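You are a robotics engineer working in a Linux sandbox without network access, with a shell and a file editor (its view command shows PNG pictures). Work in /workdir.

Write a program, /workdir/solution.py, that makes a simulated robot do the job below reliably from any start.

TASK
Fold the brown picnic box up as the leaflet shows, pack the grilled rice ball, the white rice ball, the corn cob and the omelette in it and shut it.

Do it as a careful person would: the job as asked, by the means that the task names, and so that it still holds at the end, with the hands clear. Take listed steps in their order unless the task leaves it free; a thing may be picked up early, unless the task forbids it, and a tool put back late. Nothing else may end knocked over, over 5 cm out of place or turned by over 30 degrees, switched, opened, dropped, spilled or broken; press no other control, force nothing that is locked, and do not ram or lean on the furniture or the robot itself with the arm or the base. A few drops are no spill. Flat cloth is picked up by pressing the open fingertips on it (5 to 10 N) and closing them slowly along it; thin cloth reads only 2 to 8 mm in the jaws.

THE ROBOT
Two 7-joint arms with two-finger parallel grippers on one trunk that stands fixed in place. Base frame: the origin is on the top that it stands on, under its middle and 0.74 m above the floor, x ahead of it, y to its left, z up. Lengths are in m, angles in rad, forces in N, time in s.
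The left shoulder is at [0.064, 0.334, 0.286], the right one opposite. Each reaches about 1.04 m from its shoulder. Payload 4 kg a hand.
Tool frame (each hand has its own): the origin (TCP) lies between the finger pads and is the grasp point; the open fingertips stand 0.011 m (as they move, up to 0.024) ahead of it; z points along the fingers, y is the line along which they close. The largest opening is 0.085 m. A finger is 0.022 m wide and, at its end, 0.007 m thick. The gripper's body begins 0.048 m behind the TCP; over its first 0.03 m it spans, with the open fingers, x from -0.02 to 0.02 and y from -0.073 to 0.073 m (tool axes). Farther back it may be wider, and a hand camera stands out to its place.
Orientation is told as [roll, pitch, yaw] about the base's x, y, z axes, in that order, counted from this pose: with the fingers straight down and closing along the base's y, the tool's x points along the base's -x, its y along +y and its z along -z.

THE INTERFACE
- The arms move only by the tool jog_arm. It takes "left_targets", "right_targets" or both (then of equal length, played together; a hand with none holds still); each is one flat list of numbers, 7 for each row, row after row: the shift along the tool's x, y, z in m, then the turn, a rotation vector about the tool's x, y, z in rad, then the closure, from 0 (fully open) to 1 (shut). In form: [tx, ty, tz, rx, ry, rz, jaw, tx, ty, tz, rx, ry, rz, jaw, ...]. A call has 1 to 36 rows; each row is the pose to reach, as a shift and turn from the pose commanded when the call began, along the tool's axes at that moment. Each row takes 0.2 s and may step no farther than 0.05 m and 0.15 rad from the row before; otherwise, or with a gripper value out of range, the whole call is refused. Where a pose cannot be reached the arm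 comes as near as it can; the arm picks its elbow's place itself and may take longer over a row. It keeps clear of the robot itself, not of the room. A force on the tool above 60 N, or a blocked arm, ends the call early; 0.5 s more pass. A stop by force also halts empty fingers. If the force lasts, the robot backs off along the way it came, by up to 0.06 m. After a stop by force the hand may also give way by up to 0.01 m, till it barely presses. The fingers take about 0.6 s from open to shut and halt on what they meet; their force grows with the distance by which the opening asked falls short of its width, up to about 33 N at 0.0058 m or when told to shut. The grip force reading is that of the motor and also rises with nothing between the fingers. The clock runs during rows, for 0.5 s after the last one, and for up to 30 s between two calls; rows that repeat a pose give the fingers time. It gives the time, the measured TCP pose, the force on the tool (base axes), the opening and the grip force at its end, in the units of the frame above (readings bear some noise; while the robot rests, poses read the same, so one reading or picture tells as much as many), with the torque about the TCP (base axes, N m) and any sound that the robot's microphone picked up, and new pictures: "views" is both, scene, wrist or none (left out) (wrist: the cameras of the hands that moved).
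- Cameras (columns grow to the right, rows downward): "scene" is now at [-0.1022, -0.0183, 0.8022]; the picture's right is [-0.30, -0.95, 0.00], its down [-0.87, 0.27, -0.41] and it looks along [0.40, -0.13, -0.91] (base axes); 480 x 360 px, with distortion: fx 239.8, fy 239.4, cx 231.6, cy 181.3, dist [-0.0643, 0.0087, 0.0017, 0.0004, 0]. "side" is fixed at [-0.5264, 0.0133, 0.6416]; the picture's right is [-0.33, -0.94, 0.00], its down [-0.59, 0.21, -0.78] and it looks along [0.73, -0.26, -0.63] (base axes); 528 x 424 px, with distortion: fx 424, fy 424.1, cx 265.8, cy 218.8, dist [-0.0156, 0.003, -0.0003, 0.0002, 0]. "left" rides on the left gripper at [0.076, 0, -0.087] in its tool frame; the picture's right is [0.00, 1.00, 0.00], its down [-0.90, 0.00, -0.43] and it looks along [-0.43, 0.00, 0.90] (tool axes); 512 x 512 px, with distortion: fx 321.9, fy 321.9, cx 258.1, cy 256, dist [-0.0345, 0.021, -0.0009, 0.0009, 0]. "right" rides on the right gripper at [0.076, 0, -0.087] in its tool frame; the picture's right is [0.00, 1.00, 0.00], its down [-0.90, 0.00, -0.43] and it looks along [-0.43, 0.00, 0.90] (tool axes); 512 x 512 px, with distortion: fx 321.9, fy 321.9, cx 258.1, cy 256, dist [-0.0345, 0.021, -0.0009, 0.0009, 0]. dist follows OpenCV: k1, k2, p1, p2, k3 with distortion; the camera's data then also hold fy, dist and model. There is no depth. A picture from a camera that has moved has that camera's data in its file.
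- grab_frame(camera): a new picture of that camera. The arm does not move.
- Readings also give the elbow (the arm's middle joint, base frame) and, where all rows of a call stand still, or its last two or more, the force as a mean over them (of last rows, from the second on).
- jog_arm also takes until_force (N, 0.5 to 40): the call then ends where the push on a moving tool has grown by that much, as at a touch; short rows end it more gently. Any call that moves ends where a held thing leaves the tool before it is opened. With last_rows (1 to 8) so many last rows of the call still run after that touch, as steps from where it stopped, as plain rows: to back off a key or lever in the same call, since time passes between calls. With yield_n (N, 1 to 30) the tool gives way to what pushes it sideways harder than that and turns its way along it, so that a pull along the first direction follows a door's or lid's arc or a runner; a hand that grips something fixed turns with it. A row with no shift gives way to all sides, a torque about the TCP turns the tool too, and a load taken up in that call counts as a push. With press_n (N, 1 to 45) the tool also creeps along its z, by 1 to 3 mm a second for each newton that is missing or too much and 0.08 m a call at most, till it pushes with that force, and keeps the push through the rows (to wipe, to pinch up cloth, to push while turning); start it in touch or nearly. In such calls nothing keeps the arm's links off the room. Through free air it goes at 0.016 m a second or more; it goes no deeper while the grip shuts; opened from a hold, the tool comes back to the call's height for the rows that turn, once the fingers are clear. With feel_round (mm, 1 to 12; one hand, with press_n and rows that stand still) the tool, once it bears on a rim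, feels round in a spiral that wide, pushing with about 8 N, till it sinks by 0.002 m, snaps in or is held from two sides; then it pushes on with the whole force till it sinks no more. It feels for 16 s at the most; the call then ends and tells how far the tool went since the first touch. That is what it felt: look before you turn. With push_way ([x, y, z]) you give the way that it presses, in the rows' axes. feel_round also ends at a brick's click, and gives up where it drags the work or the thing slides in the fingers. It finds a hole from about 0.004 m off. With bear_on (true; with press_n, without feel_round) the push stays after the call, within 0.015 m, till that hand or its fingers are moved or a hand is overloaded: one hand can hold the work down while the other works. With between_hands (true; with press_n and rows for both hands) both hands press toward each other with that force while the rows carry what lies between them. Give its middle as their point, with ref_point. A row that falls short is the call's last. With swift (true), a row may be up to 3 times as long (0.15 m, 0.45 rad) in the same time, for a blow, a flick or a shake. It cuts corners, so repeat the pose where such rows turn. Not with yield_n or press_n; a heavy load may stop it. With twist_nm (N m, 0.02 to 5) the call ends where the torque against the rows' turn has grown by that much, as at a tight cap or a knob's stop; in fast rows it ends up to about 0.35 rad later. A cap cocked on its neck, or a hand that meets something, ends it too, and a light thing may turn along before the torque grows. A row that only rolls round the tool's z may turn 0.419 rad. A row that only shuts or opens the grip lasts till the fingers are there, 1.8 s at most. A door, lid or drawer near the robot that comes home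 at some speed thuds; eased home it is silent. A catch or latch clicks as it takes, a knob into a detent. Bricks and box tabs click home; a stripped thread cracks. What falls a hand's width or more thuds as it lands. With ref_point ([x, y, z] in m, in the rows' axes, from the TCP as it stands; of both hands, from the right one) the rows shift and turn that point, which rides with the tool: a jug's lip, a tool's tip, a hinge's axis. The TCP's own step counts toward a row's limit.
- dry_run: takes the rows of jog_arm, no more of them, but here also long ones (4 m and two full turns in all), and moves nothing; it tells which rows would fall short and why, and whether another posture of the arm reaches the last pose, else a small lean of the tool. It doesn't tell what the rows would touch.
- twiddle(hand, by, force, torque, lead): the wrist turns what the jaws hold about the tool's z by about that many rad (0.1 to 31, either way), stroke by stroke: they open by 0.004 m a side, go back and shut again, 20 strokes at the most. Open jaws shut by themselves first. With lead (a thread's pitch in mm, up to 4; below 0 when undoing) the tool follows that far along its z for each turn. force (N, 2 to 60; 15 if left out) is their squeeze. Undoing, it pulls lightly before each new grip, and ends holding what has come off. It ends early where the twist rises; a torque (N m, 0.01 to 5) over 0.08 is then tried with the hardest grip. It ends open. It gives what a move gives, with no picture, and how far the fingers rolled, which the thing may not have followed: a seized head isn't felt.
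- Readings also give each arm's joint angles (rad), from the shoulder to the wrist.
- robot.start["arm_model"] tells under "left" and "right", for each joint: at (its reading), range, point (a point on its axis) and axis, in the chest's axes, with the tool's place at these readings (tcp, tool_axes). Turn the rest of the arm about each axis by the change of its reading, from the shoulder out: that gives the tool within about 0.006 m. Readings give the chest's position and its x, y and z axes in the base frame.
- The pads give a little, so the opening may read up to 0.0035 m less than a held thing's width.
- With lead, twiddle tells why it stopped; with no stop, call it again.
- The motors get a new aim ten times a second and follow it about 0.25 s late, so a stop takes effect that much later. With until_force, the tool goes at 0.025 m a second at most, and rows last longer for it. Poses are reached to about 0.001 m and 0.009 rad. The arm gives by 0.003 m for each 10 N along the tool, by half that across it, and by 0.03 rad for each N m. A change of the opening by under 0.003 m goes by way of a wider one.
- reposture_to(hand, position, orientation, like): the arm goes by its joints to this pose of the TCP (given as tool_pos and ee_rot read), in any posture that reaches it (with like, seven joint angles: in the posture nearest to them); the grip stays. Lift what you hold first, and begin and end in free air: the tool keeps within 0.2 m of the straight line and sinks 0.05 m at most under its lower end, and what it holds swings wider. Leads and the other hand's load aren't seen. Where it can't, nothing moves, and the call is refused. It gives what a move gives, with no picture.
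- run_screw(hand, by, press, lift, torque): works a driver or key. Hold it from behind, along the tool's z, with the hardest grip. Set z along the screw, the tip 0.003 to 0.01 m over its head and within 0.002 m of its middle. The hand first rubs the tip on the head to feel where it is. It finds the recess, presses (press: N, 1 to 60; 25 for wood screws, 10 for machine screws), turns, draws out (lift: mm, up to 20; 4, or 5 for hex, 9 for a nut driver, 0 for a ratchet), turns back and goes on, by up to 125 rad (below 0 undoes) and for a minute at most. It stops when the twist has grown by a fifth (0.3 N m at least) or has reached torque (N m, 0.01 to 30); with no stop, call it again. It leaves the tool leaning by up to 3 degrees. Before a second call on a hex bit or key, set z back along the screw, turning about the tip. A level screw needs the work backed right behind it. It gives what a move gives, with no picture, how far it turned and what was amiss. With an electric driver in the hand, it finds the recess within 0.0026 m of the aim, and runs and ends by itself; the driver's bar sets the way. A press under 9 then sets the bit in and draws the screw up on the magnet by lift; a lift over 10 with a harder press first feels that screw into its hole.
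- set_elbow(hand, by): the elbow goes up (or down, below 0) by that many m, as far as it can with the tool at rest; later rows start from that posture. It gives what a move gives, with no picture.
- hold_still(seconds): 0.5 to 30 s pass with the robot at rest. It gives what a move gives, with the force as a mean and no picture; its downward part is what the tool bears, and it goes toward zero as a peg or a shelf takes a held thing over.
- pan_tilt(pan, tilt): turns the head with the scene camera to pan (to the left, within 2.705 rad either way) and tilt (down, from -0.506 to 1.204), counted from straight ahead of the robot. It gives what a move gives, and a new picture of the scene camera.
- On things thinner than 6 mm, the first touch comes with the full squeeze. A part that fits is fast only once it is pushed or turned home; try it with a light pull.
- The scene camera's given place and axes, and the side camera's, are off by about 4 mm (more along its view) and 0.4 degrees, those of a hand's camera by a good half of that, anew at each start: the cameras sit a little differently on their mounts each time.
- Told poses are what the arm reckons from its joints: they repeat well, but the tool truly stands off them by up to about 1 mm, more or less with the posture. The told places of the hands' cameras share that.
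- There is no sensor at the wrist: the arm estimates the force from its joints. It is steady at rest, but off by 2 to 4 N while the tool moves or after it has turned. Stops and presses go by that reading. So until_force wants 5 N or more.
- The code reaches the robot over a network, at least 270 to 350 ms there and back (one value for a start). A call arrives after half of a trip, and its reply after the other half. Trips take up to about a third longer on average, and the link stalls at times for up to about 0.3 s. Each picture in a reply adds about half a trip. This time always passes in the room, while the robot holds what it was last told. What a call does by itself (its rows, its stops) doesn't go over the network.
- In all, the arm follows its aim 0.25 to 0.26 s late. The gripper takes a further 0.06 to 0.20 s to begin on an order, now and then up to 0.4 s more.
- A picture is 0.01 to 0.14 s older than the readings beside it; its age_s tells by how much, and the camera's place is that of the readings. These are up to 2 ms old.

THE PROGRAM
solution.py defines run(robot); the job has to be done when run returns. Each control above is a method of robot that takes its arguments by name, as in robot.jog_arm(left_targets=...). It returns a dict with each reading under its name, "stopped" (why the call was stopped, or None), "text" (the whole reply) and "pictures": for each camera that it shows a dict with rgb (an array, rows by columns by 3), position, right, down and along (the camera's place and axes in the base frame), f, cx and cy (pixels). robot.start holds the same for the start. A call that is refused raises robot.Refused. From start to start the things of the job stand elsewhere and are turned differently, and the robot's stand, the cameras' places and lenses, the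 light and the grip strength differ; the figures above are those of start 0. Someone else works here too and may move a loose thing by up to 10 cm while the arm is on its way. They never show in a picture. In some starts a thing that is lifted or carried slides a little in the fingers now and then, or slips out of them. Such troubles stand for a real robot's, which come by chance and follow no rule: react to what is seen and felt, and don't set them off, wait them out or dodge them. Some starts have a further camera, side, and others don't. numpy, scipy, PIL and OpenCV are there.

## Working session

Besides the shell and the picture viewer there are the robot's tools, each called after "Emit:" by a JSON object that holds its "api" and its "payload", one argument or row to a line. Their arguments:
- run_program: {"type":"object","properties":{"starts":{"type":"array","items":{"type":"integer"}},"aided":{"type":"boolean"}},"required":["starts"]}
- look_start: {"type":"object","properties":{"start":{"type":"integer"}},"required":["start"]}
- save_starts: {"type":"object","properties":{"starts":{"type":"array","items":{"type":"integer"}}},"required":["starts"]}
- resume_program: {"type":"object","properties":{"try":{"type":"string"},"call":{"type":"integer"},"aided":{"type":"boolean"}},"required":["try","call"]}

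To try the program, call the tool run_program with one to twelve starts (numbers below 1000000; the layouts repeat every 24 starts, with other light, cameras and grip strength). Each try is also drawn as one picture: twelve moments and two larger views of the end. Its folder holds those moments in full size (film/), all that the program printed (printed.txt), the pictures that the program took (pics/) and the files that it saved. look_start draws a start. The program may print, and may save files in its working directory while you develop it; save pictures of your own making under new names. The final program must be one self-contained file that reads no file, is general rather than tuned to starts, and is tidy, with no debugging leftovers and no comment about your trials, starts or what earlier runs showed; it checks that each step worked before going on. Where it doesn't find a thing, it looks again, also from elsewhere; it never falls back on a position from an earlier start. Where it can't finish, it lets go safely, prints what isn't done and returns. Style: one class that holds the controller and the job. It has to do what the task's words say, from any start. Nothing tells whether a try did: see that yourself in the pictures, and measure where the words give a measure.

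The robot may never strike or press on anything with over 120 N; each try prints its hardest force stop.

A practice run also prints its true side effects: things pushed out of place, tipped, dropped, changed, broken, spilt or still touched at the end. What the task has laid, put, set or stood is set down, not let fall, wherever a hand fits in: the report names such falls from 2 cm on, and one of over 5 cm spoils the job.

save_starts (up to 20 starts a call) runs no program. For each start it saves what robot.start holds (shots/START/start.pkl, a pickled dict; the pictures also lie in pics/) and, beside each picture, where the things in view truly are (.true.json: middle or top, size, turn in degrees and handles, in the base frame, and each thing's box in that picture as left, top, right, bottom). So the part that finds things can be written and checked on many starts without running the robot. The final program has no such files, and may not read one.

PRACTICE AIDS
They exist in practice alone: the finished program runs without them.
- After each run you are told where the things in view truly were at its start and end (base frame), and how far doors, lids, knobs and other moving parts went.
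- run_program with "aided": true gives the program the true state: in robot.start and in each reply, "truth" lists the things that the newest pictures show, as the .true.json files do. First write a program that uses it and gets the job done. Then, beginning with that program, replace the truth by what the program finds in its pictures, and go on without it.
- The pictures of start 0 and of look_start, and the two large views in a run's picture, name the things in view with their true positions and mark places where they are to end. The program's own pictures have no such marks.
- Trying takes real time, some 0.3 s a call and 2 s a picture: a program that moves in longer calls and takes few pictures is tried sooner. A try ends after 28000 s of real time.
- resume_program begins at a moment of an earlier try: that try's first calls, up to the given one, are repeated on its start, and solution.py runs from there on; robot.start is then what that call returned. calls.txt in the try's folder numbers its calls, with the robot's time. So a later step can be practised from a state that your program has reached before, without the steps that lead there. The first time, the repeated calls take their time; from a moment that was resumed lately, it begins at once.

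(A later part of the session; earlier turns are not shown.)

Emit:
{"api": "run_program", "payload": {
  "starts": [7,10,26,29,32,33,37,38,39,46],
  "aided": true
}}

```text
start 7: the program ran to its end; ended at 2009 s after 723 calls; force stops 1, the hardest at 67 N; side effects: none; picture: runs/063_start7/film.png
truly, at the start (base frame, m): brown picnic box middle [0.021, 0.165, 0.002], turned -2.0 degrees; grilled rice ball middle [0.301, -0.321, 0.025], turned 39.0 degrees; brown picnic box inside top [0.021, 0.166, 0.003], turned -2.0 degrees; white rice ball middle [0.277, -0.16, 0.025], turned 1.0 degrees; corn cob middle [0.29, -0.244, 0.026], turned 9.0 degrees; omelette middle [0.264, -0.085, 0.023], turned 15.0 degrees; purple wipes tub middle [0.34, -0.56, 0.286], turned 160.0 degrees; lid middle [0.34, -0.56, 0.341], turned 160.0 degrees; leaflet middle [0.392, 0.284, 0.133], turned -85.0 degrees; pale serving board middle [0.284, -0.206, 0.006], turned 9.0 degrees; brown picnic box right front ear middle [0.13, 0.049, 0.002], turned to -0.0 degrees (shut 90.0, open 0.0); brown picnic box right side middle [0.133, 0.162, 0.002], turned to 0.0 degrees (shut 90.0, open 0.0); brown picnic box right back ear middle [0.136, 0.273, 0.002], turned to 0.0 degrees (shut 90.0, open 0.0); brown picnic box wall top middle [0.017, 0.024, 0.002], turned to -0.0 degrees (shut 90.0, open 0.0); brown picnic box front wall middle [0.018, 0.052, 0.002], turned to -0.0 degrees (shut 90.0, open 0.0); brown picnic box inner wall middle [0.016, -0.005, 0.002], turned to -0.0 degrees (shut 90.0, open 0.0)
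truly, at the end (base frame, m): brown picnic box middle [0.388, 0.602, 0.002], turned 76.0 degrees; grilled rice ball middle [0.368, 0.645, 0.016], turned -104.0 degrees; brown picnic box inside top [0.387, 0.603, 0.003], turned 76.0 degrees; white rice ball middle [0.41, 0.562, 0.016], turned 15.0 degrees; corn cob middle [0.43, 0.627, 0.017], turned 16.0 degrees; omelette middle [0.344, 0.576, 0.014], turned 17.0 degrees; lid middle [0.34, -0.56, 0.341], turned 160.0 degrees; purple wipes tub middle [0.34, -0.56, 0.286], turned 160.0 degrees
truly, parts that move: brown picnic box right front ear turns from 90 (shut) to 0 (open) degrees: -0 at the start, -74.6 to 102 on the way, 89.6 at the end; brown picnic box right side turns from 90 (shut) to 0 (open) degrees: 0 at the start, 0 to 160.4 on the way, 89.6 at the end; brown picnic box right back ear turns from 90 (shut) to 0 (open) degrees: 0 at the start, -76.8 to 90.4 on the way, 89.3 at the end; brown picnic box wall top turns from 90 (shut) to 0 (open) degrees: -0 at the start, -0.4 to 98.2 on the way, 88.7 at the end; brown picnic box front wall turns from 90 (shut) to 0 (open) degrees: -0 at the start, -0.1 to 90.4 on the way, 89.4 at the end; brown picnic box inner wall turns from 90 (shut) to 0 (open) degrees: -0 at the start, -0 to 108.8 on the way, 90.5 at the end; brown picnic box left front ear turns from 90 (shut) to 0 (open) degrees: -0 at the start, -78 to 90 on the way, 89.6 at the end; brown picnic box back wall turns from 90 (shut) to 0 (open) degrees: -0 at the start, -0.9 to 90.5 on the way, 87.6 at the end
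Trying again: the left arm did not arrive (stopped (left hand): the force on the tool passed its limit at 67 N (the readings are from after the stop); the commanded pose is now the measured one).
Trying again: the left hand was stopped (stopped in row 22 (left hand): the held thing left the tool; the commanded pose is now the measured one).
#723 END real 2910

start 10: the program ran to its end; ended at 1390 s after 527 calls; force stops 0; side effects: none; picture: runs/063_start10/film.png
truly, at the start (base frame, m): brown picnic box middle [0.053, 0.155, 0.002], turned -2.0 degrees; grilled rice ball middle [0.038, -0.168, 0.025], turned -52.0 degrees; brown picnic box inside top [0.053, 0.156, 0.003], turned -2.0 degrees; white rice ball middle [0.199, -0.149, 0.025], turned -90.0 degrees; corn cob middle [0.115, -0.16, 0.026], turned -82.0 degrees; omelette middle [0.275, -0.138, 0.023], turned -76.0 degrees; lid middle [0.34, -0.56, 0.341], turned 160.0 degrees; purple wipes tub middle [0.34, -0.56, 0.286], turned 160.0 degrees; leaflet middle [0.455, 0.242, 0.133], turned -98.0 degrees
truly, at the end (base frame, m): brown picnic box middle [0.27, 0.628, 0.002], turned 112.0 degrees; grilled rice ball middle [0.246, 0.582, 0.016], turned 26.0 degrees; brown picnic box inside top [0.268, 0.628, 0.003], turned 112.0 degrees; white rice ball middle [0.317, 0.606, 0.016], turned -71.0 degrees; corn cob middle [0.287, 0.676, 0.017], turned -68.0 degrees; omelette middle [0.222, 0.648, 0.014], turned -8.0 degrees; lid middle [0.34, -0.56, 0.341], turned 160.0 degrees; purple wipes tub middle [0.34, -0.56, 0.286], turned 160.0 degrees
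truly, parts that move: brown picnic box right front ear turns from 90 (shut) to 0 (open) degrees: -0 at the start, -78.9 to 89.9 on the way, 89.6 at the end; brown picnic box right side turns from 90 (shut) to 0 (open) degrees: 0 at the start, 0 to 161.2 on the way, 89.2 at the end; brown picnic box inner wall turns from 90 (shut) to 0 (open) degrees: -0 at the start, -0 to 109.2 on the way, 89.3 at the end; brown picnic box wall top turns from 90 (shut) to 0 (open) degrees: -0 at the start, -0.7 to 98.3 on the way, 89.9 at the end; brown picnic box front wall turns from 90 (shut) to 0 (open) degrees: -0 at the start, -0.1 to 90.4 on the way, 89.4 at the end; brown picnic box right back ear turns from 90 (shut) to 0 (open) degrees: 0 at the start, -78.8 to 90.2 on the way, 89.4 at the end; brown picnic box left side turns from 90 (shut) to 0 (open) degrees: 0 at the start, 0 to 161 on the way, 90 at the end; brown picnic box back wall turns from 90 (shut) to 0 (open) degrees: -0 at the start, -1.3 to 90.5 on the way, 87.5 at the end
#527 END real 2014

start 26: the program ran to its end; ended at 1291 s after 527 calls; force stops 0; side effects: none; picture: runs/063_start26/film.png
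truly, at the start (base frame, m): brown picnic box middle [0.167, -0.169, 0.002], turned 18.0 degrees; grilled rice ball middle [0.414, -0.471, 0.025], turned 29.0 degrees; brown picnic box inside top [0.167, -0.168, 0.003], turned 18.0 degrees; white rice ball middle [0.421, -0.309, 0.025], turned -9.0 degrees; corn cob middle [0.418, -0.394, 0.026], turned -1.0 degrees; omelette middle [0.422, -0.232, 0.023], turned 5.0 degrees; pale serving board middle [0.419, -0.355, 0.006], turned -1.0 degrees; leaflet middle [0.353, 0.125, 0.133], turned -44.0 degrees; brown picnic box right side middle [0.274, -0.135, 0.002], turned to 0.0 degrees (shut 90.0, open 0.0); brown picnic box right back ear middle [0.24, -0.029, 0.002], turned to 0.0 degrees (shut 90.0, open 0.0); purple wipes tub middle [0.778, -0.509, 0.286], turned -155.0 degrees; lid middle [0.778, -0.509, 0.341], turned -155.0 degrees; brown picnic box right front ear middle [0.309, -0.242, 0.002], turned to -0.0 degrees (shut 90.0, open 0.0); brown picnic box inner wall middle [0.219, -0.331, 0.002], turned to -0.0 degrees (shut 90.0, open 0.0); brown picnic box wall top middle [0.211, -0.304, 0.002], turned to -0.0 degrees (shut 90.0, open 0.0); brown picnic box right lid wing middle [0.196, 0.074, 0.002], turned to 0.0 degrees (shut 90.0, open 0.0)
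truly, at the end (base frame, m): brown picnic box middle [0.251, -0.147, 0.002], turned 92.0 degrees; grilled rice ball middle [0.212, -0.106, 0.016], turned -28.0 degrees; brown picnic box inside top [0.249, -0.147, 0.003], turned 92.0 degrees; white rice ball middle [0.28, -0.104, 0.016], turned -29.0 degrees; corn cob middle [0.215, -0.186, 0.017], turned -28.0 degrees; omelette middle [0.284, -0.184, 0.014], turned -27.0 degrees
truly, parts that move: brown picnic box right side turns from 90 (shut) to 0 (open) degrees: 0 at the start, 0 to 161.2 on the way, 89.8 at the end; brown picnic box right back ear turns from 90 (shut) to 0 (open) degrees: 0 at the start, -78.8 to 94.2 on the way, 89.5 at the end; brown picnic box right front ear turns from 90 (shut) to 0 (open) degrees: -0 at the start, -78.9 to 104.3 on the way, 89.6 at the end; brown picnic box inner wall turns from 90 (shut) to 0 (open) degrees: -0 at the start, -0 to 108.4 on the way, 89.2 at the end; brown picnic box wall top turns from 90 (shut) to 0 (open) degrees: -0 at the start, -0.7 to 98.5 on the way, 90 at the end; brown picnic box right lid wing turns from 90 (shut) to 0 (open) degrees: 0 at the start, 0 to 172 on the way, 102.7 at the end; brown picnic box back wall turns from 90 (shut) to 0 (open) degrees: -0 at the start, -0.9 to 90.5 on the way, 87.6 at the end; brown picnic box front wall turns from 90 (shut) to 0 (open) degrees: -0 at the start, -0.2 to 90.5 on the way, 89.4 at the end
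#527 END real 1837

start 29: the program ran to its end; ended at 1169 s after 458 calls; force stops 0; side effects: none; picture: runs/063_start29/film.png
truly, at the start (base frame, m): brown picnic box middle [0.32, -0.366, 0.002], turned 67.0 degrees; grilled rice ball middle [0.591, -0.538, 0.025], turned 5.0 degrees; brown picnic box inside top [0.318, -0.365, 0.003], turned 67.0 degrees; white rice ball middle [0.662, -0.392, 0.025], turned -33.0 degrees; corn cob middle [0.626, -0.469, 0.026], turned -25.0 degrees; omelette middle [0.693, -0.322, 0.023], turned -19.0 degrees; leaflet middle [0.484, -0.069, 0.133], turned -47.0 degrees; brown picnic box front wall middle [0.423, -0.409, 0.002], turned to -0.0 degrees (shut 90.0, open 0.0); brown picnic box wall top middle [0.45, -0.42, 0.002], turned to -0.0 degrees (shut 90.0, open 0.0); brown picnic box left front ear middle [0.38, -0.513, 0.002], turned to -0.0 degrees (shut 90.0, open 0.0); brown picnic box inner wall middle [0.476, -0.431, 0.002], turned to -0.0 degrees (shut 90.0, open 0.0); brown picnic box right back ear middle [0.26, -0.219, 0.002], turned to 0.0 degrees (shut 90.0, open 0.0); brown picnic box right side middle [0.363, -0.262, 0.002], turned to 0.0 degrees (shut 90.0, open 0.0); brown picnic box left side middle [0.276, -0.469, 0.002], turned to 0.0 degrees (shut 90.0, open 0.0); brown picnic box right front ear middle [0.467, -0.306, 0.002], turned to -0.0 degrees (shut 90.0, open 0.0); brown picnic box right lid wing middle [0.154, -0.186, 0.002], turned to 0.0 degrees (shut 90.0, open 0.0)
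truly, at the end (base frame, m): brown picnic box middle [0.337, -0.37, 0.002], turned 131.0 degrees; grilled rice ball middle [0.381, -0.369, 0.016], turned -18.0 degrees; brown picnic box inside top [0.335, -0.371, 0.003], turned 131.0 degrees; white rice ball middle [0.343, -0.316, 0.016], turned -49.0 degrees; corn cob middle [0.284, -0.366, 0.017], turned -19.0 degrees; omelette middle [0.334, -0.424, 0.014], turned -20.0 degrees
truly, parts that move: brown picnic box front wall turns from 90 (shut) to 0 (open) degrees: -0 at the start, -0.1 to 90.5 on the way, 89.4 at the end; brown picnic box wall top turns from 90 (shut) to 0 (open) degrees: -0 at the start, -0.9 to 98.3 on the way, 91.3 at the end; brown picnic box left front ear turns from 90 (shut) to 0 (open) degrees: -0 at the start, -78.8 to 94.4 on the way, 89.6 at the end; brown picnic box inner wall turns from 90 (shut) to 0 (open) degrees: -0 at the start, -0 to 109 on the way, 87.9 at the end; brown picnic box right back ear turns from 90 (shut) to 0 (open) degrees: 0 at the start, -78.9 to 90.7 on the way, 89.5 at the end; brown picnic box right side turns from 90 (shut) to 0 (open) degrees: 0 at the start, 0 to 161.2 on the way, 90.8 at the end; brown picnic box left side turns from 90 (shut) to 0 (open) degrees: 0 at the start, 0 to 161.3 on the way, 89.9 at the end; brown picnic box right front ear turns from 90 (shut) to 0 (open) degrees: -0 at the start, -78.8 to 103.4 on the way, 89.6 at the end
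#458 END real 1755

start 32: the program ran to its end; ended at 2165 s after 768 calls; force stops 3, the hardest at 88 N; side effects: tissue box was pushed out of place; picture: runs/063_start32/film.png
truly, at the start (base frame, m): brown picnic box middle [0.183, -0.192, 0.002], turned 51.0 degrees; grilled rice ball middle [0.577, -0.166, 0.025], turned 179.0 degrees; brown picnic box inside top [0.182, -0.19, 0.003], turned 51.0 degrees; white rice ball middle [0.491, -0.303, 0.025], turned 141.0 degrees; corn cob middle [0.536, -0.231, 0.026], turned 149.0 degrees; omelette middle [0.452, -0.369, 0.023], turned 155.0 degrees; leaflet middle [0.321, 0.088, 0.133], turned -54.0 degrees; purple wipes tub middle [0.778, -0.509, 0.286], turned -155.0 degrees; lid middle [0.778, -0.509, 0.341], turned -155.0 degrees; brown picnic box right front ear middle [0.341, -0.176, 0.002], turned to -0.0 degrees (shut 90.0, open 0.0); brown picnic box right side middle [0.254, -0.105, 0.002], turned to 0.0 degrees (shut 90.0, open 0.0); brown picnic box right back ear middle [0.167, -0.034, 0.002], turned to 0.0 degrees (shut 90.0, open 0.0); brown picnic box front wall middle [0.27, -0.263, 0.002], turned to -0.0 degrees (shut 90.0, open 0.0); brown picnic box inner wall middle [0.314, -0.299, 0.002], turned to -0.0 degrees (shut 90.0, open 0.0); brown picnic box wall top middle [0.292, -0.281, 0.002], turned to -0.0 degrees (shut 90.0, open 0.0); pale serving board middle [0.515, -0.264, 0.006], turned 149.0 degrees
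truly, at the end (base frame, m): brown picnic box middle [-0.085, 0.403, 0.002], turned 141.0 degrees; grilled rice ball middle [0.582, -0.174, 0.025], turned -168.0 degrees; brown picnic box inside top [-0.086, 0.402, 0.003], turned 141.0 degrees; white rice ball middle [-0.142, 0.397, 0.016], turned 111.0 degrees; corn cob middle [-0.036, 0.405, 0.017], turned 109.0 degrees; omelette middle [-0.096, 0.453, 0.014], turned 171.0 degrees; wooden tissue box middle [0.493, 0.58, 0.409], turned 175.0 degrees
truly, parts that move: brown picnic box right front ear turns from 90 (shut) to 0 (open) degrees: -0 at the start, -78.9 to 94.3 on the way, 89.6 at the end; brown picnic box right side turns from 90 (shut) to 0 (open) degrees: 0 at the start, 0 to 161.1 on the way, 89.5 at the end; brown picnic box right back ear turns from 90 (shut) to 0 (open) degrees: 0 at the start, -76.1 to 91.7 on the way, 89.3 at the end; brown picnic box front wall turns from 90 (shut) to 0 (open) degrees: -0 at the start, -0.1 to 90.4 on the way, 89.4 at the end; brown picnic box inner wall turns from 90 (shut) to 0 (open) degrees: -0 at the start, -0 to 109.2 on the way, 90 at the end; brown picnic box wall top turns from 90 (shut) to 0 (open) degrees: -0 at the start, -0 to 98.5 on the way, 89.2 at the end; brown picnic box back wall turns from 90 (shut) to 0 (open) degrees: -0 at the start, -1.1 to 35.7 on the way, 34.9 at the end; brown picnic box left back ear turns from 90 (shut) to 0 (open) degrees: 0 at the start, -62 to 96.6 on the way, 89.3 at the end
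Trying again: an arm will not take the planned posture.
Trying again: the right hand was stopped (stopped in row 18 (right hand): the arm was blocked (hand on something outside); the commanded pose is now the measured one).
Trying again: the right hand was stopped (stopped in row 16 (right hand): the force on the tool passed its limit at 88 N (the readings are from after the stop); the commanded pose is now the measured one).
Trying again: the right hand was stopped (stopped in row 17 (right hand): the force on the tool passed its limit at 73 N (the readings are from after the stop); the commanded pose is now the measured one).
Trying again: there is no clear way for the arms.
Trying again: there is no clear way for the arms.
Stopped: the right hand was stopped (out of reach). Not done: grilled rice ball, lid.
#768 END real 4391

start 33: the program ran to its end; ended at 1809 s after 656 calls; force stops 0; side effects: none; picture: runs/063_start33/film.png
truly, at the start (base frame, m): brown picnic box middle [0.1, -0.126, 0.002], turned 145.0 degrees; grilled rice ball middle [0.317, 0.017, 0.025], turned 76.0 degrees; brown picnic box inside top [0.099, -0.128, 0.003], turned 145.0 degrees; white rice ball middle [0.202, 0.132, 0.025], turned 38.0 degrees; corn cob middle [0.263, 0.072, 0.026], turned 46.0 degrees; omelette middle [0.146, 0.184, 0.023], turned 52.0 degrees; purple wipes tub middle [0.368, 0.495, 0.286], turned -65.0 degrees; pale serving board middle [0.235, 0.099, 0.006], turned 46.0 degrees; lid middle [0.368, 0.495, 0.341], turned -65.0 degrees; brown picnic box left front ear middle [0.257, -0.098, 0.002], turned to -0.0 degrees (shut 90.0, open 0.0); brown picnic box inner wall middle [0.197, 0.013, 0.002], turned to -0.0 degrees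 (shut 90.0, open 0.0); brown picnic box left side middle [0.193, -0.19, 0.002], turned to 0.0 degrees (shut 90.0, open 0.0); brown picnic box wall top middle [0.181, -0.01, 0.002], turned to -0.0 degrees (shut 90.0, open 0.0); brown picnic box front wall middle [0.165, -0.034, 0.002], turned to -0.0 degrees (shut 90.0, open 0.0); brown picnic box left back ear middle [0.129, -0.282, 0.002], turned to 0.0 degrees (shut 90.0, open 0.0)
truly, at the end (base frame, m): brown picnic box middle [-0.35, -0.327, 0.002], turned -114.0 degrees; grilled rice ball middle [-0.297, -0.31, 0.016], turned -144.0 degrees; brown picnic box inside top [-0.348, -0.327, 0.003], turned -114.0 degrees; white rice ball middle [-0.395, -0.352, 0.016], turned -175.0 degrees; corn cob middle [-0.363, -0.279, 0.017], turned -25.0 degrees
truly, parts that move: brown picnic box left front ear turns from 90 (shut) to 0 (open) degrees: -0 at the start, -41.3 to 95 on the way, 89.6 at the end; brown picnic box inner wall turns from 90 (shut) to 0 (open) degrees: -0 at the start, -0 to 109.1 on the way, 91.1 at the end; brown picnic box left side turns from 90 (shut) to 0 (open) degrees: 0 at the start, 0 to 151.5 on the way, 89.8 at the end; brown picnic box wall top turns from 90 (shut) to 0 (open) degrees: -0 at the start, -0 to 98.2 on the way, 88.1 at the end; brown picnic box front wall turns from 90 (shut) to 0 (open) degrees: -0 at the start, -0.1 to 90.4 on the way, 89.4 at the end; brown picnic box left back ear turns from 90 (shut) to 0 (open) degrees: 0 at the start, -47.6 to 90 on the way, 89.5 at the end; brown picnic box right front ear turns from 90 (shut) to 0 (open) degrees: -0 at the start, -78.9 to 90.8 on the way, 89.6 at the end; brown picnic box right side turns from 90 (shut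) to 0 (open) degrees: 0 at the start, 0 to 161.2 on the way, 89.5 at the end
Trying again: the right hand was stopped (stopped in row 9 (right hand): the held thing left the tool; the commanded pose is now the measured one).
#656 END real 2457

start 37: the program ran to its end; ended at 1167 s after 462 calls; force stops 0; side effects: none; picture: runs/063_start37/film.png
truly, at the start (base frame, m): brown picnic box middle [0.288, -0.327, 0.002], turned 54.0 degrees; grilled rice ball middle [0.429, -0.551, 0.025], turned -38.0 degrees; brown picnic box inside top [0.286, -0.326, 0.003], turned 54.0 degrees; white rice ball middle [0.58, -0.493, 0.025], turned -76.0 degrees; corn cob middle [0.501, -0.524, 0.026], turned -68.0 degrees; omelette middle [0.651, -0.464, 0.023], turned -62.0 degrees; leaflet middle [0.383, 0.0, 0.133], turned -48.0 degrees; brown picnic box left front ear middle [0.313, -0.484, 0.002], turned to -0.0 degrees (shut 90.0, open 0.0); brown picnic box wall top middle [0.402, -0.411, 0.002], turned to -0.0 degrees (shut 90.0, open 0.0); brown picnic box inner wall middle [0.425, -0.427, 0.002], turned to -0.0 degrees (shut 90.0, open 0.0); brown picnic box front wall middle [0.378, -0.394, 0.002], turned to -0.0 degrees (shut 90.0, open 0.0); brown picnic box left side middle [0.222, -0.418, 0.002], turned to 0.0 degrees (shut 90.0, open 0.0); brown picnic box right back ear middle [0.264, -0.171, 0.002], turned to 0.0 degrees (shut 90.0, open 0.0); brown picnic box right side middle [0.354, -0.237, 0.002], turned to 0.0 degrees (shut 90.0, open 0.0); pale serving board middle [0.537, -0.51, 0.006], turned -68.0 degrees; brown picnic box right lid wing middle [0.168, -0.114, 0.002], turned to 0.0 degrees (shut 90.0, open 0.0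)
truly, at the end (base frame, m): brown picnic box middle [0.377, -0.404, 0.002], turned -59.0 degrees; grilled rice ball middle [0.375, -0.45, 0.016], turned -57.0 degrees; brown picnic box inside top [0.379, -0.403, 0.003], turned -59.0 degrees; white rice ball middle [0.394, -0.35, 0.016], turned -92.0 degrees; corn cob middle [0.333, -0.389, 0.017], turned -90.0 degrees; omelette middle [0.429, -0.416, 0.014], turned -29.0 degrees
truly, parts that move: brown picnic box left front ear turns from 90 (shut) to 0 (open) degrees: -0 at the start, -76.4 to 91.2 on the way, 89.6 at the end; brown picnic box wall top turns from 90 (shut) to 0 (open) degrees: -0 at the start, -0.7 to 97.9 on the way, 89 at the end; brown picnic box inner wall turns from 90 (shut) to 0 (open) degrees: -0 at the start, -0 to 99.1 on the way, 90.2 at the end; brown picnic box front wall turns from 90 (shut) to 0 (open) degrees: -0 at the start, -0.2 to 90.5 on the way, 89.4 at the end; brown picnic box left side turns from 90 (shut) to 0 (open) degrees: 0 at the start, 0 to 160.9 on the way, 90.3 at the end; brown picnic box right back ear turns from 90 (shut) to 0 (open) degrees: 0 at the start, -56.7 to 96.8 on the way, 89.5 at the end; brown picnic box right side turns from 90 (shut) to 0 (open) degrees: 0 at the start, 0 to 156.4 on the way, 89.8 at the end; brown picnic box right lid wing turns from 90 (shut) to 0 (open) degrees: 0 at the start, 0 to 172 on the way, 102.7 at the end
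#462 END real 1795

start 38: the program ran to its end; ended at 1365 s after 532 calls; force stops 0; side effects: none; picture: runs/063_start38/film.png
truly, at the start (base frame, m): brown picnic box middle [0.028, -0.163, 0.002], turned -8.0 degrees; grilled rice ball middle [0.371, -0.582, 0.025], turned 74.0 degrees; brown picnic box inside top [0.028, -0.161, 0.003], turned -8.0 degrees; white rice ball middle [0.261, -0.463, 0.025], turned 36.0 degrees; corn cob middle [0.319, -0.525, 0.026], turned 44.0 degrees; omelette middle [0.207, -0.408, 0.023], turned 50.0 degrees; leaflet middle [0.408, -0.105, 0.133], turned -94.0 degrees; pale serving board middle [0.292, -0.497, 0.006], turned 44.0 degrees; purple wipes tub middle [0.34, -0.86, 0.286], turned 160.0 degrees; lid middle [0.34, -0.86, 0.341], turned 160.0 degrees
truly, at the end (base frame, m): brown picnic box middle [0.221, 0.107, 0.002], turned -10.0 degrees; grilled rice ball middle [0.182, 0.081, 0.016], turned -128.0 degrees; brown picnic box inside top [0.221, 0.109, 0.003], turned -10.0 degrees; white rice ball middle [0.248, 0.07, 0.016], turned 111.0 degrees; corn cob middle [0.189, 0.153, 0.017], turned 51.0 degrees; omelette middle [0.266, 0.138, 0.014], turned -40.0 degrees; wooden tissue box middle [0.755, 0.561, 0.409], turned 95.0 degrees; tissue box lid middle [0.755, 0.561, 0.438], turned 95.0 degrees; lid middle [0.34, -0.86, 0.341], turned 160.0 degrees; purple wipes tub middle [0.34, -0.86, 0.286], turned 160.0 degrees
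truly, parts that move: brown picnic box right side turns from 90 (shut) to 0 (open) degrees: 0 at the start, 0 to 160.6 on the way, 90.7 at the end; brown picnic box right back ear turns from 90 (shut) to 0 (open) degrees: 0 at the start, -77.5 to 94.2 on the way, 89.5 at the end; brown picnic box back wall turns from 90 (shut) to 0 (open) degrees: -0 at the start, -0.5 to 90.5 on the way, 87.5 at the end; brown picnic box front wall turns from 90 (shut) to 0 (open) degrees: -0 at the start, -0.2 to 90.5 on the way, 89.5 at the end; brown picnic box right lid wing turns from 90 (shut) to 0 (open) degrees: 0 at the start, 0 to 172 on the way, 102.8 at the end; brown picnic box lid turns from 90 (shut) to 0 (open) degrees: 0 at the start, -0.7 to 91.9 on the way, 91.9 at the end; brown picnic box left side turns from 90 (shut) to 0 (open) degrees: -0 at the start, -0 to 160.8 on the way, 91.3 at the end; brown picnic box wall top turns from 90 (shut) to 0 (open) degrees: -0 at the start, -0.6 to 98.7 on the way, 90.5 at the end
#532 END real 2008

start 39: the program ran to its end; ended at 1311 s after 496 calls; force stops 0; side effects: none; picture: runs/063_start39/film.png
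truly, at the start (base frame, m): brown picnic box middle [0.244, -0.25, 0.002], turned 47.0 degrees; grilled rice ball middle [0.575, -0.385, 0.025], turned 173.0 degrees; brown picnic box inside top [0.243, -0.249, 0.003], turned 47.0 degrees; white rice ball middle [0.474, -0.512, 0.025], turned 135.0 degrees; corn cob middle [0.526, -0.445, 0.026], turned 143.0 degrees; omelette middle [0.428, -0.574, 0.023], turned 149.0 degrees; leaflet middle [0.32, 0.055, 0.133], turned -40.0 degrees; brown picnic box right back ear middle [0.239, -0.092, 0.002], turned to 0.0 degrees (shut 90.0, open 0.0); brown picnic box right side middle [0.321, -0.168, 0.002], turned to 0.0 degrees (shut 90.0, open 0.0); brown picnic box right lid wing middle [0.151, -0.023, 0.002], turned to 0.0 degrees (shut 90.0, open 0.0); brown picnic box right front ear middle [0.403, -0.245, 0.002], turned to -0.0 degrees (shut 90.0, open 0.0); pale serving board middle [0.503, -0.476, 0.006], turned 143.0 degrees; brown picnic box back wall middle [0.162, -0.173, 0.002], turned to -0.0 degrees (shut 90.0, open 0.0); brown picnic box inner wall middle [0.368, -0.366, 0.002], turned to -0.0 degrees (shut 90.0, open 0.0); brown picnic box left front ear middle [0.25, -0.408, 0.002], turned to -0.0 degrees (shut 90.0, open 0.0); brown picnic box lid middle [0.084, -0.1, 0.002], turned to 0.0 degrees (shut 90.0, open 0.0)
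truly, at the end (base frame, m): brown picnic box middle [0.368, -0.307, 0.002], turned 63.0 degrees; grilled rice ball middle [0.349, -0.259, 0.016], turned 152.0 degrees; brown picnic box inside top [0.366, -0.306, 0.003], turned 63.0 degrees; white rice ball middle [0.377, -0.357, 0.016], turned 122.0 degrees; corn cob middle [0.318, -0.324, 0.017], turned 154.0 degrees; omelette middle [0.413, -0.287, 0.014], turned 123.0 degrees
truly, parts that move: brown picnic box right back ear turns from 90 (shut) to 0 (open) degrees: 0 at the start, -78.9 to 95.7 on the way, 89.5 at the end; brown picnic box right side turns from 90 (shut) to 0 (open) degrees: 0 at the start, 0 to 161.3 on the way, 89.9 at the end; brown picnic box right lid wing turns from 90 (shut) to 0 (open) degrees: 0 at the start, 0 to 172 on the way, 102.7 at the end; brown picnic box right front ear turns from 90 (shut) to 0 (open) degrees: -0 at the start, -78.8 to 96.6 on the way, 89.6 at the end; brown picnic box back wall turns from 90 (shut) to 0 (open) degrees: -0 at the start, -0.2 to 90.5 on the way, 87.6 at the end; brown picnic box inner wall turns from 90 (shut) to 0 (open) degrees: -0 at the start, -0 to 109.4 on the way, 88.1 at the end; brown picnic box left front ear turns from 90 (shut) to 0 (open) degrees: -0 at the start, -38.9 to 90 on the way, 89.6 at the end; brown picnic box lid turns from 90 (shut) to 0 (open) degrees: 0 at the start, -0.5 to 92.5 on the way, 92.5 at the end
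Trying again: the front has not stayed folded.
#496 END real 2013

start 46: the program ran to its end; ended at 3023 s after 1008 calls; force stops 0; side effects: tissue box on the floor; tissue lid on the floor; tissue lid was pushed out of place; tissue box was pushed out of place; picture: runs/063_start46/film.png
truly, at the start (base frame, m): brown picnic box middle [0.191, -0.254, 0.002], turned 46.0 degrees; grilled rice ball middle [0.297, -0.505, 0.025], turned -17.0 degrees; brown picnic box inside top [0.19, -0.253, 0.003], turned 46.0 degrees; white rice ball middle [0.417, -0.395, 0.025], turned -55.0 degrees; corn cob middle [0.355, -0.453, 0.026], turned -47.0 degrees; omelette middle [0.472, -0.342, 0.023], turned -41.0 degrees; pale serving board middle [0.383, -0.427, 0.006], turned -47.0 degrees; brown picnic box inner wall middle [0.313, -0.372, 0.002], turned to -0.0 degrees (shut 90.0, open 0.0); brown picnic box wall top middle [0.292, -0.353, 0.002], turned to -0.0 degrees (shut 90.0, open 0.0); leaflet middle [0.284, 0.047, 0.133], turned -47.0 degrees; purple wipes tub middle [0.849, -0.58, 0.286], turned -155.0 degrees; brown picnic box front wall middle [0.272, -0.332, 0.002], turned to -0.0 degrees (shut 90.0, open 0.0); lid middle [0.849, -0.58, 0.341], turned -155.0 degrees; brown picnic box right front ear middle [0.35, -0.252, 0.002], turned to -0.0 degrees (shut 90.0, open 0.0); brown picnic box left front ear middle [0.194, -0.413, 0.002], turned to -0.0 degrees (shut 90.0, open 0.0); brown picnic box right side middle [0.269, -0.174, 0.002], turned to 0.0 degrees (shut 90.0, open 0.0)
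truly, at the end (base frame, m): brown picnic box middle [-0.056, 0.216, 0.002], turned 132.0 degrees; grilled rice ball middle [-0.055, 0.164, 0.016], turned -47.0 degrees; brown picnic box inside top [-0.057, 0.214, 0.003], turned 132.0 degrees; white rice ball middle [0.313, -0.253, 0.013], turned -40.0 degrees; corn cob middle [0.355, -0.453, 0.026], turned -47.0 degrees; omelette middle [-0.007, 0.209, 0.014], turned 13.0 degrees
truly, parts that move: brown picnic box inner wall turns from 90 (shut) to 0 (open) degrees: -0 at the start, -0 to 109.1 on the way, 86.8 at the end; brown picnic box wall top turns from 90 (shut) to 0 (open) degrees: -0 at the start, -0 to 98.1 on the way, 92.4 at the end; brown picnic box front wall turns from 90 (shut) to 0 (open) degrees: -0 at the start, -0.1 to 90.5 on the way, 89.5 at the end; brown picnic box right front ear turns from 90 (shut) to 0 (open) degrees: -0 at the start, -78.9 to 92.6 on the way, 89.6 at the end; brown picnic box left front ear turns from 90 (shut) to 0 (open) degrees: -0 at the start, -77.7 to 94.1 on the way, 89.6 at the end; brown picnic box right side turns from 90 (shut) to 0 (open) degrees: 0 at the start, 0 to 161.3 on the way, 89.5 at the end; brown picnic box right back ear turns from 90 (shut) to 0 (open) degrees: 0 at the start, -78.9 to 91.9 on the way, 89.2 at the end; brown picnic box back wall turns from 90 (shut) to 0 (open) degrees: -0 at the start, -0.8 to 34.5 on the way, 34.4 at the end
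Trying again: the right hand was stopped (stopped in row 14 (right hand): the held thing left the tool; the commanded pose is now the measured one).
Trying again: the white rice ball cannot be found.
Trying again: the white rice ball cannot be found.
Trying again: the white rice ball cannot be found.
Trying again: the white rice ball cannot be found.
Stopped: the white rice ball cannot be found. Not done: white rice ball, corn cob, lid.
#1008 END real 3796
```

```bash
cd /workdir
awk 'NR%3==2{print $3}' v/mon.txt | sort -n | tail -1; pkill -f "sleep 120"; grep -v "^#[0-9]*   " runs/063_start32/log.txt | cut -c1-200
```

```text
1861
#0 SURVEY
#18 SHIFT 3 to (142.0,-148.5,50.9) t177
#36 LS 1.6 l(-157,65)z(-0.3,-0.2)x(-1.0,0.0) r(55,70)z(-0.3,0.5)x(-0.1,-0.9) at(158.0,-165.5,51.1) t236
#58 SHIFT 16 to (-264.4,155.6,50.3) t417
#117 RS 1.3 l(157,35)z(0.1,-0.2)x(1.0,-0.0) r(-55,35)z(0.2,0.3)x(-1.0,0.0) at(-263.7,156.6,50.4) t641
#150 LBE 0.2 l(-147,118)z(0.0,0.0)x(0.0,1.0) r(-10,-115)z(0.3,0.0)x(-0.7,-0.7) at(-258.1,154.3,50.7) t770
#165 LFE 0.3 r(-147,-125)z(0.0,-0.2)x(0.0,1.0) l(35,115)z(0.0,0.0)x(1.0,-0.0) at(-253.1,148.9,49.7) t839
#181 RBE 0.3 l(147,118)z(0.0,0.0)x(-0.0,1.0) r(-35,-40)z(0.0,0.0)x(0.7,-0.7) at(-251.0,151.0,50.4) t906
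#200 RFE 0.6 r(147,-118)z(0.0,0.0)x(-0.0,1.0) l(10,115)z(0.0,0.0)x(0.0,1.0) at(-251.8,146.8,50.4) t971
#236 SHIFT 5 to (-191.7,202.7,82.2) t1104
#252 INNER 0.4 r(-0,-214)z(-0.0,-0.1)x(-0.0,-1.0) l(0,70)z(0.0,-0.3)x(1.0,-0.0) at(-191.6,203.4,82.2) t1161
#270 TROUBLE an arm will not take the planned posture
#276 INNER 0.3 r(-0,-214)z(-0.0,-0.1)x(-0.0,-1.0) l(0,70)z(0.0,-0.3)x(1.0,-0.0) at(-191.6,203.4,82.2) t1221
#300 FRONT 0.1 r(-0,-99)z(0.0,0.4)x(-1.0,-0.0) l(0,160)z(0.0,0.0)x(0.7,0.7) at(-190.5,203.5,82.1) t1321
#327 SHIFT 4 to (-121.2,229.0,105.5) t1424
#344 LW 0.6 r(-144,233)z(-0.1,-0.2)x(-1.0,0.0) l(60,233)z(-0.3,0.2)x(1.0,0.0) at(-121.6,228.9,105.4) t1483
#377 FLAP 0.5 l(0,362)z(-0.2,0.1)x(0.0,1.0) r(0,150)z(0.0,0.3)x(1.0,-0.0) at(-118.0,229.0,105.4) t1601
#408 SHIFT 2 to (-85.4,225.4,105.1) t1724
#425 RW 1.8 l(144,233)z(0.1,-0.2)x(1.0,-0.0) r(-35,233)z(-0.0,0.7)x(1.0,-0.0) at(-85.6,225.1,105.1) t1774
#450 BACK 0.7 l(26,301)z(-0.2,-0.0)x(1.0,-0.0) r(-41,-83)z(0.2,0.0)x(-1.0,-0.0) at(-84.4,221.1,105.3) t1857
#470 WRB 0.5 r(-652,-416)z(-0.0,0.2)x(0.1,-1.0)  at(-84.7,220.9,105.4) t1930
#495 OMELE 0.9 r(-714,-365)z(-0.2,-0.2)x(0.6,0.8)  at(-84.7,220.7,105.4) t1990
#517 CC 0.9 r(-599,-480)z(0.0,0.0)x(-0.2,1.0)  at(-84.3,220.2,105.3) t2046
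#540 TROUBLE the right hand was stopped (stopped in row 18 (right hand): the arm was blocked (hand on something outside); the commanded pose is now the measured one) 537:STOP  the arm was blocked (han
#544 SURVEY
#574 CC 0.6 r(-597,-484)z(0.2,-0.2)x(0.7,-0.7)  at(-84.8,220.8,105.3) t2207
#591 SHIFT 3 to (-126.9,220.7,113.2) t2318
#602 GRB 1.2 r(-622,-504)z(0.2,0.0)x(-1.0,-0.1)  at(-126.9,220.4,113.1) t2357
#618 TROUBLE the right hand was stopped (stopped in row 16 (right hand): the force on the tool passed its limit at 88 N (the readings are from after the stop); the commanded pose is now the measured o
#622 SURVEY
#650 SHIFT 3 to (-99.4,165.4,121.3) t2886
#666 GRB 1.8 r(-633,-412)z(0.1,-0.2)x(-0.6,0.8)  at(-99.2,165.5,121.3) t2926
#682 TROUBLE the right hand was stopped (stopped in row 17 (right hand): the force on the tool passed its limit at 73 N (the readings are from after the stop); the commanded pose is now the measured o
#686 SURVEY
#714 SHIFT 10 to (-84.9,403.8,141.1) t4001
#733 GRB 1.7 r(-881,28)z(0.0,0.0)x(0.6,0.8)  at(-84.8,403.7,141.1) t4064
#734 TROUBLE there is no clear way for the arms
#738 GRB 1.7 r(-881,28)z(0.0,0.0)x(0.6,0.8)  at(-84.8,403.7,141.1) t4169
#738 TROUBLE there is no clear way for the arms
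#742 GRB 1.7 r(-881,28)z(0.0,0.0)x(0.6,0.8)  at(-84.8,403.7,141.1) t4300
#760 TROUBLE the right hand was stopped (out of reach) 760:STOP  the force on the tool changed by as muc
#768 END real 4391
```

```bash
cd /workdir && grep -v "^#[0-9]*   " runs/063_start46/log.txt | cut -c1-150 | head -40; echo;  grep -v "^#[0-9]*   " runs/063_start7/log.txt | cut -c1-150
```

```text
#0 SURVEY
#19 SHIFT 17 to (-255.8,52.9,45.9) t185
#49 SHIFT 9 to (-215.8,71.1,44.9) t293
#67 LS 1.9 r(-157,-65)z(-0.1,-0.2)x(-1.0,0.0) l(55,-70)z(-0.2,0.3)x(1.0,0.0) at(-67.2,-78.2,43.3) t354
#104 SHIFT 7 to (-231.6,50.5,47.6) t517
#120 RS 1.4 l(157,-35)z(0.1,-0.5)x(1.0,-0.0) r(-55,-35)z(0.2,0.3)x(-1.0,0.0) at(-231.1,51.2,47.7) t583
#151 RBE 0.2 l(147,118)z(-0.0,-0.2)x(-0.0,-1.0) r(10,-40)z(0.3,0.2)x(-0.7,0.7) at(-225.0,50.9,48.2) t675
#166 LBE 0.3 r(-147,118)z(0.0,0.0)x(0.0,1.0) l(35,-40)z(-0.2,-0.3)x(-0.7,-0.7) at(-223.5,48.9,48.5) t723
#184 LFE 0.4 r(-147,-118)z(0.0,0.0)x(0.0,1.0) l(35,115)z(-0.3,-0.2)x(-0.7,-0.7) at(-223.0,49.0,48.0) t776
#207 SHIFT 3 to (-179.5,107.2,52.3) t852
#223 RFE 0.5 r(147,-118)z(0.0,0.0)x(-0.0,1.0) l(10,115)z(0.0,0.0)x(0.0,1.0) at(-179.6,108.2,52.3) t898
#244 SHIFT 5 to (-220.4,52.9,20.0) t975
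#270 INNER 0.7 r(-0,-214)z(0.2,-0.1)x(-0.0,-1.0) l(0,70)z(-0.2,-0.3)x(-1.0,0.0) at(-220.3,53.6,19.9) t1037
#294 FRONT 0.4 r(3,-99)z(0.2,0.4)x(-1.0,0.1) l(40,160)z(0.0,0.0)x(-1.0,-0.0) at(-219.4,54.1,20.0) t1128
#327 SHIFT 12 to (-36.0,150.1,104.2) t1231
#354 FLAP 0.6 l(-0,362)z(0.2,0.1)x(0.0,1.0) r(0,150)z(-0.0,0.3)x(1.0,-0.0) at(-36.2,150.5,104.2) t1316
#383 RW 0.6 l(144,233)z(0.1,0.0)x(1.0,-0.0) r(-60,233)z(0.3,0.0)x(0.7,0.7) at(-31.9,147.5,104.5) t1407
#414 SHIFT 5 to (-97.8,185.4,136.3) t1526
#446 LW 1.8 r(-144,233)z(-0.1,-0.2)x(-1.0,0.0) l(10,205)z(-0.5,0.3)x(0.9,0.1) at(-98.1,185.5,136.3) t1626
#477 BACK 1.1 l(22,295)z(-0.5,0.3)x(0.9,0.2) r(-41,-83)z(0.2,0.0)x(-1.0,0.0) at(-98.1,186.7,135.9) t1717
#504 OMELE 1.1 r(-779,-16)z(0.0,0.0)x(-1.0,-0.1)  at(-99.9,186.2,136.0) t1819
#529 GRB 1.4 r(-766,229)z(0.0,0.0)x(0.8,-0.6)  at(-99.6,186.0,135.9) t1885
#552 SHIFT 3 to (-57.4,214.0,131.9) t2093
#564 WRB 1.3 r(-773,64)z(0.0,0.0)x(0.6,0.8)  at(-57.3,214.0,132.0) t2131
#581 TROUBLE the right hand was stopped (stopped in row 14 (right hand): the held thing left the tool; the commanded pose is now the measured one) 580
#585 SURVEY
#654 TROUBLE the white rice ball cannot be found
#657 SURVEY
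#736 TROUBLE the white rice ball cannot be found
#739 SURVEY
#828 TROUBLE the white rice ball cannot be found
#831 SURVEY
#919 TROUBLE the white rice ball cannot be found
#922 SURVEY
#1000 TROUBLE the white rice ball cannot be found
#1008 END real 3796

#0 SURVEY
#22 SHIFT 10 to (257.5,233.3,-1.6) t201
#48 RS 1.0 l(157,-65)z(0.1,0.5)x(1.0,-0.0) r(-55,-70)z(0.3,-0.2)x(0.0,1.0) at(178.7,190.1,5.2) t281
#54 TROUBLE the left arm did not arrive (stopped (left hand): the force on the tool passed its limit at 67 N (the readings are from after the stop); t
#60 SURVEY
#85 SHIFT 4 to (86.8,145.3,2.9) t453
#101 RS 1.3 l(157,-0)z(0.1,0.5)x(-1.0,0.0) r(-55,0)z(0.7,0.0)x(0.5,0.7) at(114.9,161.5,0.7) t536
#134 SHIFT 16 to (140.5,567.1,-7.2) t666
#159 LS 1.6 l(-157,-65)z(-0.1,-0.5)x(1.0,-0.0) r(10,-35)z(-0.4,0.6)x(0.5,-0.4) at(139.1,567.1,-7.1) t749
#183 RBE 0.4 l(147,118)z(0.0,0.0)x(-0.0,1.0) r(10,-115)z(-0.5,0.3)x(0.1,1.0) at(138.7,564.3,-6.9) t856
#210 LBE 0.8 l(-147,118)z(-0.0,-0.2)x(0.0,1.0) r(-10,-115)z(-0.5,0.3)x(0.1,1.0) at(140.0,554.3,-6.3) t956
#231 RFE 1.2 r(147,-119)z(-0.0,0.5)x(-0.0,0.9) l(10,190)z(0.0,0.0)x(-0.0,-1.0) at(138.6,546.5,-6.2) t1035
#249 SHIFT 7 to (290.3,598.6,-42.5) t1114
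#265 LFE 0.5 l(-147,-125)z(-0.0,-0.2)x(0.0,1.0) r(35,-170)z(-0.3,0.2)x(0.0,1.0) at(290.6,598.7,-42.5) t1159
#288 SHIFT 15 to (50.5,551.4,-142.3) t1277
#305 INNER 1.1 l(-0,-214)z(0.2,-0.1)x(-0.0,-1.0) r(0,70)z(0.0,-0.5)x(-1.0,-0.0) at(50.6,551.5,-142.3) t1362
#329 FRONT 0.3 l(3,-99)z(0.2,0.4)x(-1.0,0.1) r(-40,210)z(-0.2,-0.3)x(-1.0,0.0) at(49.6,544.8,-142.1) t1453
#356 FLAP 0.6 r(-20,362)z(0.0,0.1)x(0.0,1.0) l(-20,150)z(0.3,0.5)x(-0.1,0.9) at(50.0,543.7,-141.9) t1562
#375 SHIFT 4 to (63.3,600.9,-117.5) t1665
#392 LW 0.7 l(-144,233)z(-0.1,-0.0)x(-1.0,0.0) r(60,233)z(-0.5,-0.3)x(0.9,-0.1) at(63.2,600.8,-117.4) t1709
#427 SHIFT 11 to (272.1,650.7,165.8) t1851
#439 RW 1.3 l(144,233)z(0.1,0.5)x(1.0,-0.0) r(-35,233)z(0.2,-0.3)x(-1.0,-0.0) at(271.8,650.4,165.7) t1894
#475 SHIFT 12 to (176.4,530.9,82.2) t2013
#488 BACK 0.7 l(30,300)z(0.0,0.0)x(1.0,-0.0) r(-38,-83)z(0.5,0.0)x(0.9,0.0) at(176.2,531.0,82.3) t2061
#512 WRB 1.1 l(-677,-183)z(0.2,0.2)x(-0.7,-0.6)  at(175.3,532.0,82.5) t2137
#531 TROUBLE the left hand was stopped (stopped in row 22 (left hand): the held thing left the tool; the commanded pose is now the measured one) 530:S
#535 SURVEY
#585 WRB 1.0 l(-344,-117)z(-0.1,0.2)x(-0.4,0.9)  at(175.1,531.1,82.1) t2419
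#605 CC 1.1 l(-749,-218)z(0.2,0.2)x(-0.7,-0.7)  at(175.0,531.2,82.1) t2484
#627 SHIFT 6 to (315.0,671.2,94.1) t2602
#638 OMELE 0.3 l(-750,108)z(-0.1,0.2)x(-0.2,0.9)  at(314.8,671.0,94.1) t2658
#658 GRB 0.8 l(-995,77)z(-0.2,-0.0)x(1.0,0.1)  at(314.6,670.7,94.1) t2703
#681 SHIFT 4 to (384.5,600.7,74.2) t2759
#692 LID 1.0 l(-0,301)z(0.0,0.0)x(0.0,1.0) r(-40,34)z(0.7,0.0)x(0.0,1.0) at(384.4,600.6,74.2) t2787
#723 END real 2910
```

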